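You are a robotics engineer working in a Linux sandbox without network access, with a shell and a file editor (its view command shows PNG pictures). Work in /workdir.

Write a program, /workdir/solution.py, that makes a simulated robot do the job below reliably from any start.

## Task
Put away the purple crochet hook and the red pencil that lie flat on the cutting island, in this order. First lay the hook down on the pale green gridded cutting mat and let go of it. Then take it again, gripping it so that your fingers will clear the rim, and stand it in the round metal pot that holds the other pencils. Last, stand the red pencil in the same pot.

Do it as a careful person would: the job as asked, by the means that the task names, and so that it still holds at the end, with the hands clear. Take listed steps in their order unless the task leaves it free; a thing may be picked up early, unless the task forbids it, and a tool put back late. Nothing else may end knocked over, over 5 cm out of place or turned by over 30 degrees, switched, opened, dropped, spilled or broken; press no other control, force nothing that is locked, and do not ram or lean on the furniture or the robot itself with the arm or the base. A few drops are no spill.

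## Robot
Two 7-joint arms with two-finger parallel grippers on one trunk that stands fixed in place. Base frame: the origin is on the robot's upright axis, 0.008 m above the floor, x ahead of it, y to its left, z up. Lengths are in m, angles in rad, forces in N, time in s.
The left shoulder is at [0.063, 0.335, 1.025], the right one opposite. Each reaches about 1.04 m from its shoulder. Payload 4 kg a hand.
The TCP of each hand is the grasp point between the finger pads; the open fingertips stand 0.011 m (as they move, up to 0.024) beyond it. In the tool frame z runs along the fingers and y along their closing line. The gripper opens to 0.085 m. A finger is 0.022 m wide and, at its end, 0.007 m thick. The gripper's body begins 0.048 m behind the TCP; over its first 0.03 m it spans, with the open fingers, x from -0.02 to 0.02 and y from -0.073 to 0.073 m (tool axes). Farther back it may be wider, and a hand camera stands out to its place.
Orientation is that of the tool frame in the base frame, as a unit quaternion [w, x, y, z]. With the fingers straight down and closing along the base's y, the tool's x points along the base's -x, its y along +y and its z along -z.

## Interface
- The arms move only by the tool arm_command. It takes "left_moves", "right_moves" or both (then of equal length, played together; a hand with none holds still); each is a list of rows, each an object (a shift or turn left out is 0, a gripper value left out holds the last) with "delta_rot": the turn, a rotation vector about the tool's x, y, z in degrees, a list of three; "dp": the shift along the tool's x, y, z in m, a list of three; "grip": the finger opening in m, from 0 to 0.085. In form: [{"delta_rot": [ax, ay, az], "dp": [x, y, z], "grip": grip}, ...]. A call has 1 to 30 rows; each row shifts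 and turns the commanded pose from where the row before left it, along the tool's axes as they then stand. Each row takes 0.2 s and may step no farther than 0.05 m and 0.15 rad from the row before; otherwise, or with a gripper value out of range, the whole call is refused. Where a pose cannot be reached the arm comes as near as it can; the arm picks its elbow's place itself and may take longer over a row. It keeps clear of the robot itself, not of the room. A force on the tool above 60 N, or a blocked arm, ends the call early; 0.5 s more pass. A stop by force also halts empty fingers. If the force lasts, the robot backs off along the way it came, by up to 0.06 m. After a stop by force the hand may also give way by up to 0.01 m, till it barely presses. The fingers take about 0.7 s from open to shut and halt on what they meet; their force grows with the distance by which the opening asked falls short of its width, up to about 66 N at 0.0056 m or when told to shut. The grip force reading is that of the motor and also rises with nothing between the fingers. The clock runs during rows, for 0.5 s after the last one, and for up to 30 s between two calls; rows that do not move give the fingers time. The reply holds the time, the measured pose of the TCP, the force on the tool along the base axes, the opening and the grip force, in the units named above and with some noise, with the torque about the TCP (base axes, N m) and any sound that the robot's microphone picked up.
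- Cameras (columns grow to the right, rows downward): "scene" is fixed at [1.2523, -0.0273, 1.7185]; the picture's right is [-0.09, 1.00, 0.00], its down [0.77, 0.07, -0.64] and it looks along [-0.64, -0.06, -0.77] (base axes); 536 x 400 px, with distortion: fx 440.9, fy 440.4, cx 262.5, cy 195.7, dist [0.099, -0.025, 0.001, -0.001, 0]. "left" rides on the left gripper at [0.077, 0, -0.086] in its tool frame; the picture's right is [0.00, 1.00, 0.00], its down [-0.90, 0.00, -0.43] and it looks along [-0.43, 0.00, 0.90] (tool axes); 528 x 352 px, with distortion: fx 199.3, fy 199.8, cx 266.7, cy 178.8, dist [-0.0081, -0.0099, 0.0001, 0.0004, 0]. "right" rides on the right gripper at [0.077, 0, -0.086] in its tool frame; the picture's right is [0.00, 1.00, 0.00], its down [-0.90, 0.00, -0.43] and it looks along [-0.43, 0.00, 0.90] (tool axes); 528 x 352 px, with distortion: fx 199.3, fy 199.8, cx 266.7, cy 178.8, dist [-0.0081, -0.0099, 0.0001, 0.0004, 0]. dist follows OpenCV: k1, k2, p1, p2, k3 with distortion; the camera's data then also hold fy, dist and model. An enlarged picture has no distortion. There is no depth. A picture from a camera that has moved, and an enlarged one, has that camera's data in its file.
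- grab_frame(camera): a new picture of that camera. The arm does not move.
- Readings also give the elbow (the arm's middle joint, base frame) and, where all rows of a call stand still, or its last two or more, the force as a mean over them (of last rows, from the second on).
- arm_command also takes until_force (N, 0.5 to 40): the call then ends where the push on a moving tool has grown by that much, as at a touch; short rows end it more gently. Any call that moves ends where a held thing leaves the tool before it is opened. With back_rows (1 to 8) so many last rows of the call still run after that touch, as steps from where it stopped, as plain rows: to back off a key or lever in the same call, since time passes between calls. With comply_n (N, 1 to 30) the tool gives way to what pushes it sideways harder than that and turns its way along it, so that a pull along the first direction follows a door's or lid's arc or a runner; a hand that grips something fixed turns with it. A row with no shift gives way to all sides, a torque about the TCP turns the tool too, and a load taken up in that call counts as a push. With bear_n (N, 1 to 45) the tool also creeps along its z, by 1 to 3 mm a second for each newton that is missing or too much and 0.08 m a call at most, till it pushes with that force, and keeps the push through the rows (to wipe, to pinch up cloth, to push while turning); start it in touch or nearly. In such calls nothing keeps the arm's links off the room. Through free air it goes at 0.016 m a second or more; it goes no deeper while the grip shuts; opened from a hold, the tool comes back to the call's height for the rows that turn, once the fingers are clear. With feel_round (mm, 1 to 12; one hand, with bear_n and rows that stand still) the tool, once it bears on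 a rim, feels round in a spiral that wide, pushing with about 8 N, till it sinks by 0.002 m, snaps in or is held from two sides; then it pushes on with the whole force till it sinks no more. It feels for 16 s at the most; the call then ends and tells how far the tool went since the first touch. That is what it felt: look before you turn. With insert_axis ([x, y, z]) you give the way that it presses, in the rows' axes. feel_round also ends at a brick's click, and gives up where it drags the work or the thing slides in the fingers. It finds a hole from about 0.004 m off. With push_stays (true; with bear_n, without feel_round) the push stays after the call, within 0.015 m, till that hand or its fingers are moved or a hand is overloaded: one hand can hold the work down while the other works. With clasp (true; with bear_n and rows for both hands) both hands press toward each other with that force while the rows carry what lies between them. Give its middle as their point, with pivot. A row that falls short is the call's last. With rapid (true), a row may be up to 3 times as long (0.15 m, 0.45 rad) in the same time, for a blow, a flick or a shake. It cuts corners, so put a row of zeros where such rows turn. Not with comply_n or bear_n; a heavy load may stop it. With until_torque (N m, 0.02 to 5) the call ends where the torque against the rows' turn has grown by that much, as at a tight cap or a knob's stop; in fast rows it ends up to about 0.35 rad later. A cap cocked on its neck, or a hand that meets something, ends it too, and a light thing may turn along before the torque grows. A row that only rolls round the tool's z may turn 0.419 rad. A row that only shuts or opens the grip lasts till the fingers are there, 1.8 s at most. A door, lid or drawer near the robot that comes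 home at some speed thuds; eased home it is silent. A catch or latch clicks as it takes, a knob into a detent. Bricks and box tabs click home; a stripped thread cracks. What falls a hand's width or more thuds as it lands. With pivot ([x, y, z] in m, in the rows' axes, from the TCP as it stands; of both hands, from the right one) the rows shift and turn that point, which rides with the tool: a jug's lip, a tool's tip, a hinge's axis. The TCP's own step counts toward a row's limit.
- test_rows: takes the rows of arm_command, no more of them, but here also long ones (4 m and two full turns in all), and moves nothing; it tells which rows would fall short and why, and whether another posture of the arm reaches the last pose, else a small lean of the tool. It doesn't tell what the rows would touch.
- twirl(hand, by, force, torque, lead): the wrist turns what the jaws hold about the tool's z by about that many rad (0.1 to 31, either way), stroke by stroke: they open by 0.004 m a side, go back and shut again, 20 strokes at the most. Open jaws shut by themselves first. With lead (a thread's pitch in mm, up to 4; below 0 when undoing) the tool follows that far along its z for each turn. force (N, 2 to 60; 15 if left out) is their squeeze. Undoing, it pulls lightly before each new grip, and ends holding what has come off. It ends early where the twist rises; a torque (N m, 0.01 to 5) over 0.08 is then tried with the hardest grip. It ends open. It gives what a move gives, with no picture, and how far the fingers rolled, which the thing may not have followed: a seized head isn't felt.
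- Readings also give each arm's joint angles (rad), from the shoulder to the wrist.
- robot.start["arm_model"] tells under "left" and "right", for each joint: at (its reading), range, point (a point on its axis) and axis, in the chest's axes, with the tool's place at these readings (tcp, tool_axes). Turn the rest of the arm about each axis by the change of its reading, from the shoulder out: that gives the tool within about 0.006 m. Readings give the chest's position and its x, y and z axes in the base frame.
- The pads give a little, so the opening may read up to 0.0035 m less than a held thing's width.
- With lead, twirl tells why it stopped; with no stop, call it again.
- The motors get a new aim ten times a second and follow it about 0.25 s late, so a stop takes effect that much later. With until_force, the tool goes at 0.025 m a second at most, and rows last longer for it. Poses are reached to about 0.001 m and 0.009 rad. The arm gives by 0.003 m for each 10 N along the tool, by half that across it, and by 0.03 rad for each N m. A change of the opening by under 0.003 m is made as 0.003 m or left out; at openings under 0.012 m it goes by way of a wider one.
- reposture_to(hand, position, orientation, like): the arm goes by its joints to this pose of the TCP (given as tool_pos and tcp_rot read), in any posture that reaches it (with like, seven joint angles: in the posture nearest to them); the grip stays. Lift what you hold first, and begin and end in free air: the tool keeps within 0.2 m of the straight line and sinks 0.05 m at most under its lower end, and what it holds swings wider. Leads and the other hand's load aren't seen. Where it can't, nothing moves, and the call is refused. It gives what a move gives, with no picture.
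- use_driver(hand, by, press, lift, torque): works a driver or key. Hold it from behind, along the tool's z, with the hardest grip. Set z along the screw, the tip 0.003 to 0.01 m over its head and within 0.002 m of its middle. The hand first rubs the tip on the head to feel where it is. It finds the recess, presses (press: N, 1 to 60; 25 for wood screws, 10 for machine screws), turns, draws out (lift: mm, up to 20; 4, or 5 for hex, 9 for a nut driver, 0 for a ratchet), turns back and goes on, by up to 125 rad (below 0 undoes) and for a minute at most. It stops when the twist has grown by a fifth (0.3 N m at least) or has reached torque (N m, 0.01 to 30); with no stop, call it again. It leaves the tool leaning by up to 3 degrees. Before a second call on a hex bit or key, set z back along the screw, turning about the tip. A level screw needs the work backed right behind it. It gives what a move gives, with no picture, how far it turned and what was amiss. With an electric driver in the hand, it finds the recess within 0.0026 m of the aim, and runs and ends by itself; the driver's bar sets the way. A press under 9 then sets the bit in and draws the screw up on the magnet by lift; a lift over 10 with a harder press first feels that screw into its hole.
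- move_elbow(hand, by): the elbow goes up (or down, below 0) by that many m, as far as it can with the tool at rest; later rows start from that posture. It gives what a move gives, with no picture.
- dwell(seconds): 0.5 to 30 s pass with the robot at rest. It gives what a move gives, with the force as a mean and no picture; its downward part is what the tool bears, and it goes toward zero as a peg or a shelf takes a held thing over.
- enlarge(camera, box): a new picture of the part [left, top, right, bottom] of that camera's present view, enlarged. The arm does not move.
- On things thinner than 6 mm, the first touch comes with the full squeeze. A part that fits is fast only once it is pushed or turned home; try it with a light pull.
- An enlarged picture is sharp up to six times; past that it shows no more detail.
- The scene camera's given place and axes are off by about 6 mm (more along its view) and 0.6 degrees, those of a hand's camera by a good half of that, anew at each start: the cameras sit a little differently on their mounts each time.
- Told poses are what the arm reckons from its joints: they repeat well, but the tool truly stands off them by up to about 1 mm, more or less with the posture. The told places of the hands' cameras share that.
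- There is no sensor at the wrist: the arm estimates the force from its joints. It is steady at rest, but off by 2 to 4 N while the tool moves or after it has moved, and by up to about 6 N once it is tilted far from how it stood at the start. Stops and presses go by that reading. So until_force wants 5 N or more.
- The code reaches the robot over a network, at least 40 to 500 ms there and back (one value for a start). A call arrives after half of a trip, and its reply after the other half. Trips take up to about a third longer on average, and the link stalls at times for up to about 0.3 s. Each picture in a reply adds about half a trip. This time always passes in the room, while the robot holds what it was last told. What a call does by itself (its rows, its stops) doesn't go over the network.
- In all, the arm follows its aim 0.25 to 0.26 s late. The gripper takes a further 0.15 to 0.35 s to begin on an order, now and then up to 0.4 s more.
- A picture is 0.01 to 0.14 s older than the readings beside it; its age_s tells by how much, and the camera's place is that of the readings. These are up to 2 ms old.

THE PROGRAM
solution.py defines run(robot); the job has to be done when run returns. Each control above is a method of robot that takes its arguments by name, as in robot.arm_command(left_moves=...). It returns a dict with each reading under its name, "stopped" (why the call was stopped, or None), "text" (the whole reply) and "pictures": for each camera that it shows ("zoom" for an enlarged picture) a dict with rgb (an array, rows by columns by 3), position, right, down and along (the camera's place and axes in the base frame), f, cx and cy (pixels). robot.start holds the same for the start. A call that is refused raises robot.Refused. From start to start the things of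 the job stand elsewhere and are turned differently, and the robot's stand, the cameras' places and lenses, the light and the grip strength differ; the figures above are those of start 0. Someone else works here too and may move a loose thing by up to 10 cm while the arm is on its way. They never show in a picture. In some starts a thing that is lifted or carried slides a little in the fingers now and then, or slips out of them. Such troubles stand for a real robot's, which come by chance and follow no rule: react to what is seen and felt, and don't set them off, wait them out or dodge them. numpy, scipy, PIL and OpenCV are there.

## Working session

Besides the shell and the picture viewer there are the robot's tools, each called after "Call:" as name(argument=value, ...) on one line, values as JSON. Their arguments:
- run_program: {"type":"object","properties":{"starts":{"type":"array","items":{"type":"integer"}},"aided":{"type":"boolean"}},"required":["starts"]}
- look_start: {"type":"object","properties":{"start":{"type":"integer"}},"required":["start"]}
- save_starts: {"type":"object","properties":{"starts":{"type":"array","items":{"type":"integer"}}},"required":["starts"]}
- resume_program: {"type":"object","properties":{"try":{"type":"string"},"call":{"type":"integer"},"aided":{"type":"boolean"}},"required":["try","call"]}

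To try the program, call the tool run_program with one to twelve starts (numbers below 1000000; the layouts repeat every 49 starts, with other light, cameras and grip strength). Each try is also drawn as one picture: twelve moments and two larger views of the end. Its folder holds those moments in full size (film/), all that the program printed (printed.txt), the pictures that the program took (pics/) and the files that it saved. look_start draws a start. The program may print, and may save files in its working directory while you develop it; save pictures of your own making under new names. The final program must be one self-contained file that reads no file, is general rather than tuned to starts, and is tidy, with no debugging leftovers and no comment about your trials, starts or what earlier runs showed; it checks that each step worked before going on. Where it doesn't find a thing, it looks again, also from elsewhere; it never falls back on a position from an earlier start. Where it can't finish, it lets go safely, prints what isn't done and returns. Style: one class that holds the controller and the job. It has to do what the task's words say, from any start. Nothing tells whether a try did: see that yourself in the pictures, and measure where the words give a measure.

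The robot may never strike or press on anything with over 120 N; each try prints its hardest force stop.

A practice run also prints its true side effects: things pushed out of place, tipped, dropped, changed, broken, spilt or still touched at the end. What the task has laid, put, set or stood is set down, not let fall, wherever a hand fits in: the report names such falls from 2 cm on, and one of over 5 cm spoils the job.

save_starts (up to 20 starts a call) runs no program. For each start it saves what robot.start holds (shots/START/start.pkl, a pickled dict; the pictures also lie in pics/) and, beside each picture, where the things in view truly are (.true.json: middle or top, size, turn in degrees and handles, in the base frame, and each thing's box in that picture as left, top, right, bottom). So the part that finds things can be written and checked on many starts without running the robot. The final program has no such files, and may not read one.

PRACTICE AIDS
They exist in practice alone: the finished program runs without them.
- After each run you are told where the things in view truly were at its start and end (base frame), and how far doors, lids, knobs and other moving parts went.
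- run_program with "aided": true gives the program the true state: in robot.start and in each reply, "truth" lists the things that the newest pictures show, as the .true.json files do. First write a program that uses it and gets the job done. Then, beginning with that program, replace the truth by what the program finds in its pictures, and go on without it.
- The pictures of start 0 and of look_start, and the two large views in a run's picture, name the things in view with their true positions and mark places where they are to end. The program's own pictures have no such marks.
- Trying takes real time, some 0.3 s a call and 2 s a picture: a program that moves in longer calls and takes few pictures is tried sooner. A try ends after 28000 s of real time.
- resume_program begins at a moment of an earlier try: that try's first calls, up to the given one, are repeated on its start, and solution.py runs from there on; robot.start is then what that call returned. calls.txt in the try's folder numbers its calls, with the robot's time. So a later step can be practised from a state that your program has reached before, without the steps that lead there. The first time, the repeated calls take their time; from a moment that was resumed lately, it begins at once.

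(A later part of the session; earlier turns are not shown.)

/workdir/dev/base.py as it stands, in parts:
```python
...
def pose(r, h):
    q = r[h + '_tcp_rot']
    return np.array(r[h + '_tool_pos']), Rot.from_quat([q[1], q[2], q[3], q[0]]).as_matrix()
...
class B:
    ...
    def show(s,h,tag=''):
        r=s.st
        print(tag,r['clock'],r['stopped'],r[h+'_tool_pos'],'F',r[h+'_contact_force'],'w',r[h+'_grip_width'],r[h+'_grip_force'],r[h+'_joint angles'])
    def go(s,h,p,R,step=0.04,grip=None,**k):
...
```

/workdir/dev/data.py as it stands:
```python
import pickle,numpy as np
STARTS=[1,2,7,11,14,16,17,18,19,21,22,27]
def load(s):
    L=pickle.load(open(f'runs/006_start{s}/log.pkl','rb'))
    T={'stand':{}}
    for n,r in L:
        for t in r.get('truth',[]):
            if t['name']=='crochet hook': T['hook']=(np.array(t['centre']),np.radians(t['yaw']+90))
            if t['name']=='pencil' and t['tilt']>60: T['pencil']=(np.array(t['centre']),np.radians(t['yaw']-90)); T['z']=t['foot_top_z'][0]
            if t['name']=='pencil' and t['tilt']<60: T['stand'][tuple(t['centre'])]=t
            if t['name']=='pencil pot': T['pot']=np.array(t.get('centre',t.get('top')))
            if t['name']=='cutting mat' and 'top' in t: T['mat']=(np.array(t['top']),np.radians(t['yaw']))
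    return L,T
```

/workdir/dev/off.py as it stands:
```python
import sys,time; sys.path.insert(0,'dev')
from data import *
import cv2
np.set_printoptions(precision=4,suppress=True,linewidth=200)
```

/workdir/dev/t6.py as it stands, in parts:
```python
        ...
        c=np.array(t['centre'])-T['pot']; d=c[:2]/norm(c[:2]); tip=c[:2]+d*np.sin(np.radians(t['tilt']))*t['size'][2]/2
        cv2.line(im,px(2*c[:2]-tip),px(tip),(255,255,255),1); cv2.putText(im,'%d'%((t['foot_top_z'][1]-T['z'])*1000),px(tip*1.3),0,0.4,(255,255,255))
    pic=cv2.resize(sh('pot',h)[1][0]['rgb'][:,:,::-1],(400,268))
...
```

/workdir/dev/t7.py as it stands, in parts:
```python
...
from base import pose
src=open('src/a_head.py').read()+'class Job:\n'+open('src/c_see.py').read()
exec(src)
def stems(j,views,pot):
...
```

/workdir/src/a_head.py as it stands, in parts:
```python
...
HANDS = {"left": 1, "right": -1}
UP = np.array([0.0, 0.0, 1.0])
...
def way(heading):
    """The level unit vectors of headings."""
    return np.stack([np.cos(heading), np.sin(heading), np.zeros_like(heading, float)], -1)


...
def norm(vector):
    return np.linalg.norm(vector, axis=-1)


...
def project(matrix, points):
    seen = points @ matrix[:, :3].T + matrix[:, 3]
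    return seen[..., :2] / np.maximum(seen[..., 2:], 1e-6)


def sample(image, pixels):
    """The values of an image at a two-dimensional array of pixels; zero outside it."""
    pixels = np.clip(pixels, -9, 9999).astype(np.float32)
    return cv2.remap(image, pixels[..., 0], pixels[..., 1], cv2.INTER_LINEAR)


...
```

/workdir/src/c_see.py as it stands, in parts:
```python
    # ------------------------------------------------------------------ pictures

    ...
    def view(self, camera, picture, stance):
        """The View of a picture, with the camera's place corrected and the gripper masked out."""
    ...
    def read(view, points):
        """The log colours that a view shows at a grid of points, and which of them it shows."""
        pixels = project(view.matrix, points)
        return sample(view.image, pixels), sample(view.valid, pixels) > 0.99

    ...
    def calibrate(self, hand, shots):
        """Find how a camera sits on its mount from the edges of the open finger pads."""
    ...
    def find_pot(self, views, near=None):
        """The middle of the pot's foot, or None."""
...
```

View /workdir/view/a.jpg

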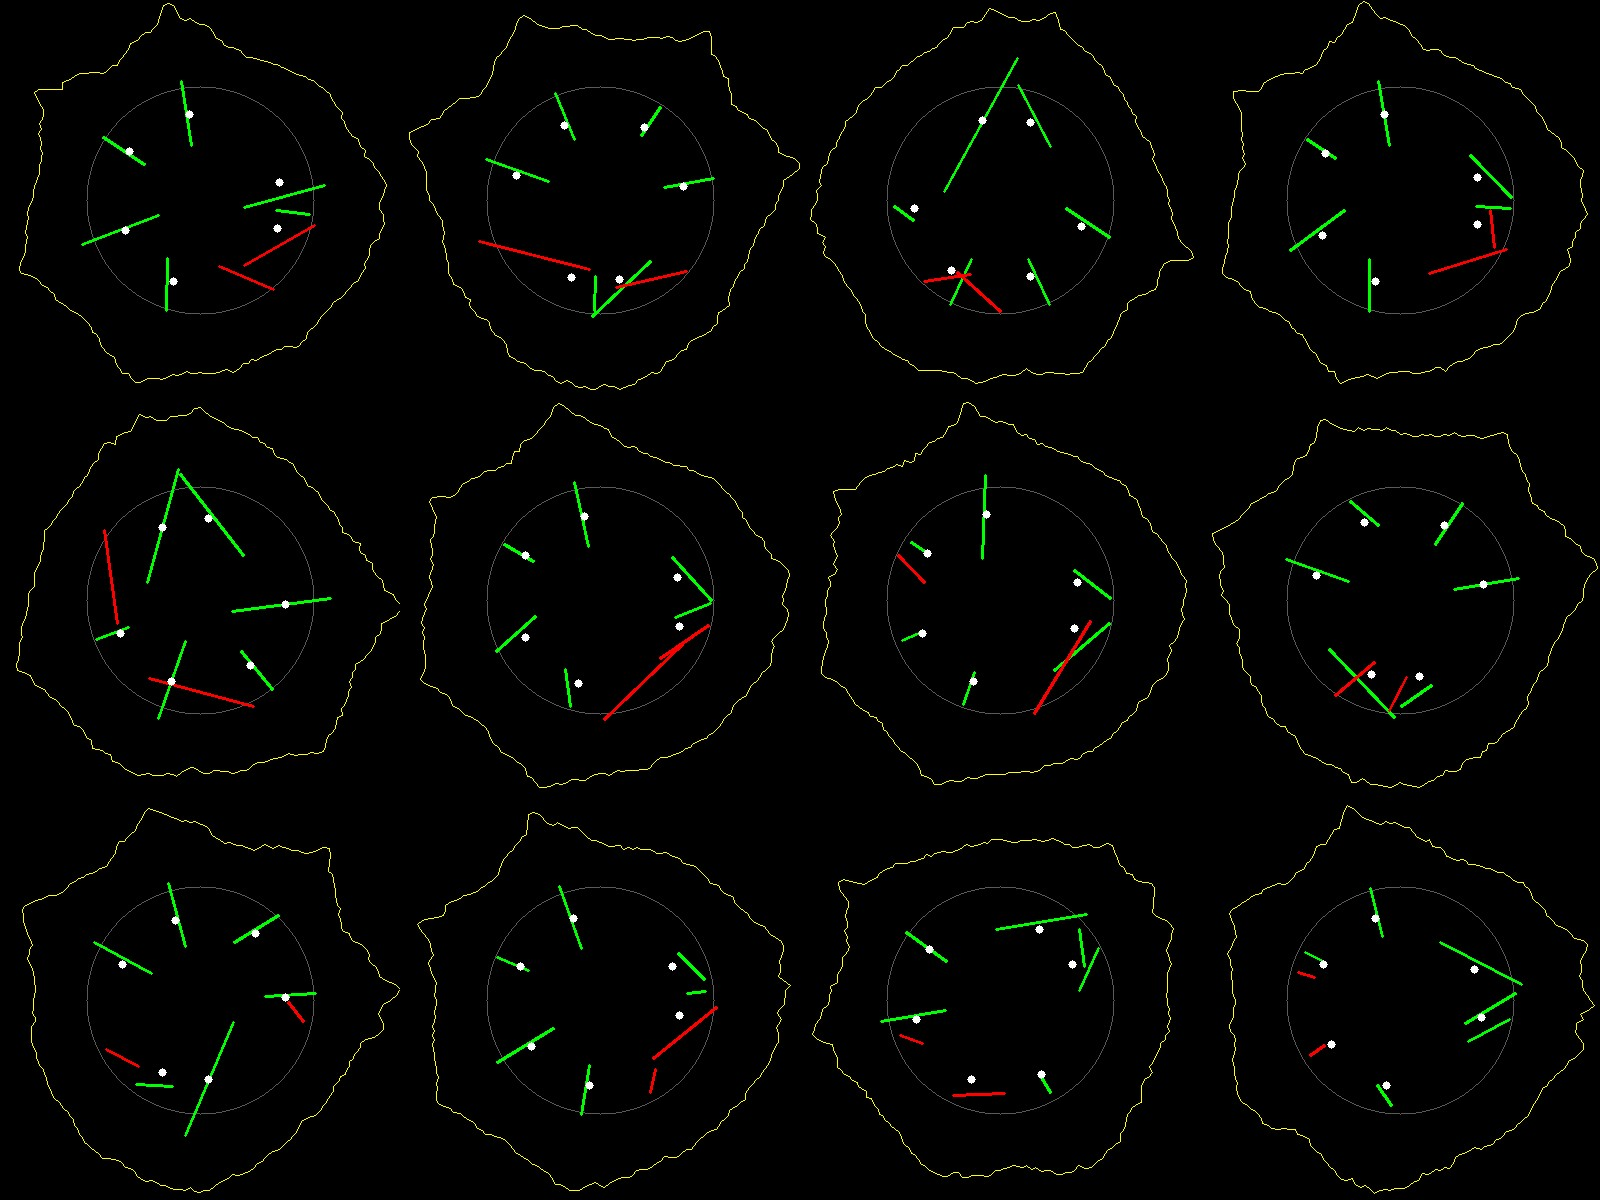

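```bash
cd /workdir && cat > dev/t8.py <<'E'
from off import *
from base import pose
src=open('src/a_head.py').read()+'class Job:\n'+open('src/c_see.py').read()
exec(src)
def tips(j,views,pot):
    turns,radii,H=np.radians(np.arange(0,360,1.5)),np.arange(0.038,0.068,0.0015),np.arange(0.14,0.195,0.002)
    P=pot+(way(turns)[:,None]*radii[:,None])[:,:,None]+H[:,None]*UP
    col=[];W=[];dbg=[]
    for v in views:
        mm=norm(np.diff(project(v.matrix,pot+0.17*UP+np.array([[0,0,0],[0.0007,0.0007,0]])),axis=0))[0]
        im=cv2.GaussianBlur(v.image,(0,0),0.5*mm)
        rel=im-np.median(im.reshape(-1,3),0)
        rb=rel[...,0]-rel[...,2]
        wood=np.clip(np.minimum.reduce([rb/0.3,(1.1-rb)/0.3,rel[...,1]/0.4]),0,1)
        w=cv2.GaussianBlur(wood,(0,0),1.5*mm)-cv2.GaussianBlur(wood,(0,0),7*mm)
        px=project(v.matrix,P).reshape(len(turns),-1,2)
        W.append(sample(w,px).reshape(P.shape[:3])); col.append(sample(cv2.GaussianBlur(im,(0,0),mm),px).reshape(P.shape))
        dbg.append(wood)
    sc=np.mean(W,0)-np.std(W,0)-0.5*norm(np.std(col,0))
    pk=(sc==ndimage.maximum_filter(sc,(7,15,40),mode=('wrap','nearest','nearest')))
    o=np.argsort(-sc[pk])
    return P[pk][o]-pot,sc[pk][o],dbg
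ims=[]
for s in STARTS:
    L,T=load(s); j=Job(); j.mount={h:np.zeros(3) for h in HANDS}
    def sh(tag,h): return [(r['pictures']['zoom'],(*pose(r['state'],h),r['state'][h+'_grip_width'])) for n,r in L if r.get('tag')==(tag,h)]
    h=[h for h in HANDS if sh('pot',h)][0]
    j.calibrate(h,sh('survey',h)); j.top=T['z']
    PV=[j.view(h,*x) for x in sh('pot',h)]
    p=j.find_pot(PV,T['pot']); t0=time.time()
    Q,sc,dbg=tips(j,PV,p)
    print(s,np.round(sc[:10],2),round(time.time()-t0,1))
    im=np.zeros((400,400,3),np.uint8)
    px=lambda q:(int(200-q[1]*2200),int(200-q[0]*2200))
    cv2.circle(im,(200,200),int(.052*2200),(90,90,90))
    for i,q in enumerate(Q[:8]):
        c=(0,255,0) if sc[i]>0.15 else (0,0,255)
        cv2.circle(im,px(q),8,c,2); cv2.putText(im,'%d %.2f'%(q[2]*1000,sc[i]),px(q*1.25+[0,0.012,0]),0,0.4,c)
    for t in T['stand'].values():
        c=np.array(t['centre'])-T['pot']; cv2.circle(im,px(c),4,(255,255,255),-1); cv2.putText(im,'%d'%((t['foot_top_z'][1]-T['z'])*1000),px(c*0.7+[0,0.005,0]),0,0.4,(255,255,255))
    w=np.hstack([cv2.resize(d,(200,134)) for d in dbg[::2]])
    ims.append(np.vstack([im[20:-20],np.dstack([w*255]*3).astype(np.uint8)]))
cv2.imwrite('view/a.jpg',np.vstack([np.hstack(ims[i:i+4]) for i in range(0,12,4)]),[1,90])
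E
python3 dev/t8.py
```

```text
1 [ 0.64  0.64  0.6   0.56  0.43  0.38  0.05  0.04 -0.01 -0.03] 0.1
2 [ 0.74  0.72  0.71  0.64  0.48  0.4  -0.04 -0.05 -0.05 -0.05] 0.1
7 [ 0.72  0.61  0.6   0.6   0.59  0.57 -0.02 -0.02 -0.03 -0.04] 0.1
11 [ 0.73  0.68  0.68  0.65  0.48  0.41  0.04  0.03 -0.01 -0.02] 0.1
14 [ 0.6   0.57  0.56  0.54  0.53  0.45  0.    0.    0.   -0.07] 0.1
16 [ 0.7   0.62  0.57  0.52  0.48  0.41 -0.01 -0.03 -0.04 -0.05] 0.1
17 [ 0.68  0.66  0.65  0.59  0.48  0.45  0.04  0.   -0.03 -0.04] 0.1
18 [ 0.66  0.64  0.59  0.55  0.5   0.42 -0.02 -0.04 -0.06 -0.06] 0.1
19 [ 0.74  0.71  0.63  0.59  0.56  0.33 -0.03 -0.03 -0.04 -0.04] 0.1
21 [ 0.71  0.7   0.65  0.6   0.42  0.39 -0.02 -0.03 -0.03 -0.04] 0.1
22 [ 0.63  0.54  0.53  0.52  0.51  0.5   0.04 -0.04 -0.04 -0.05] 0.1
27 [ 0.51  0.48  0.4   0.33  0.32  0.28  0.12 -0.06 -0.07 -0.07] 0.1
```

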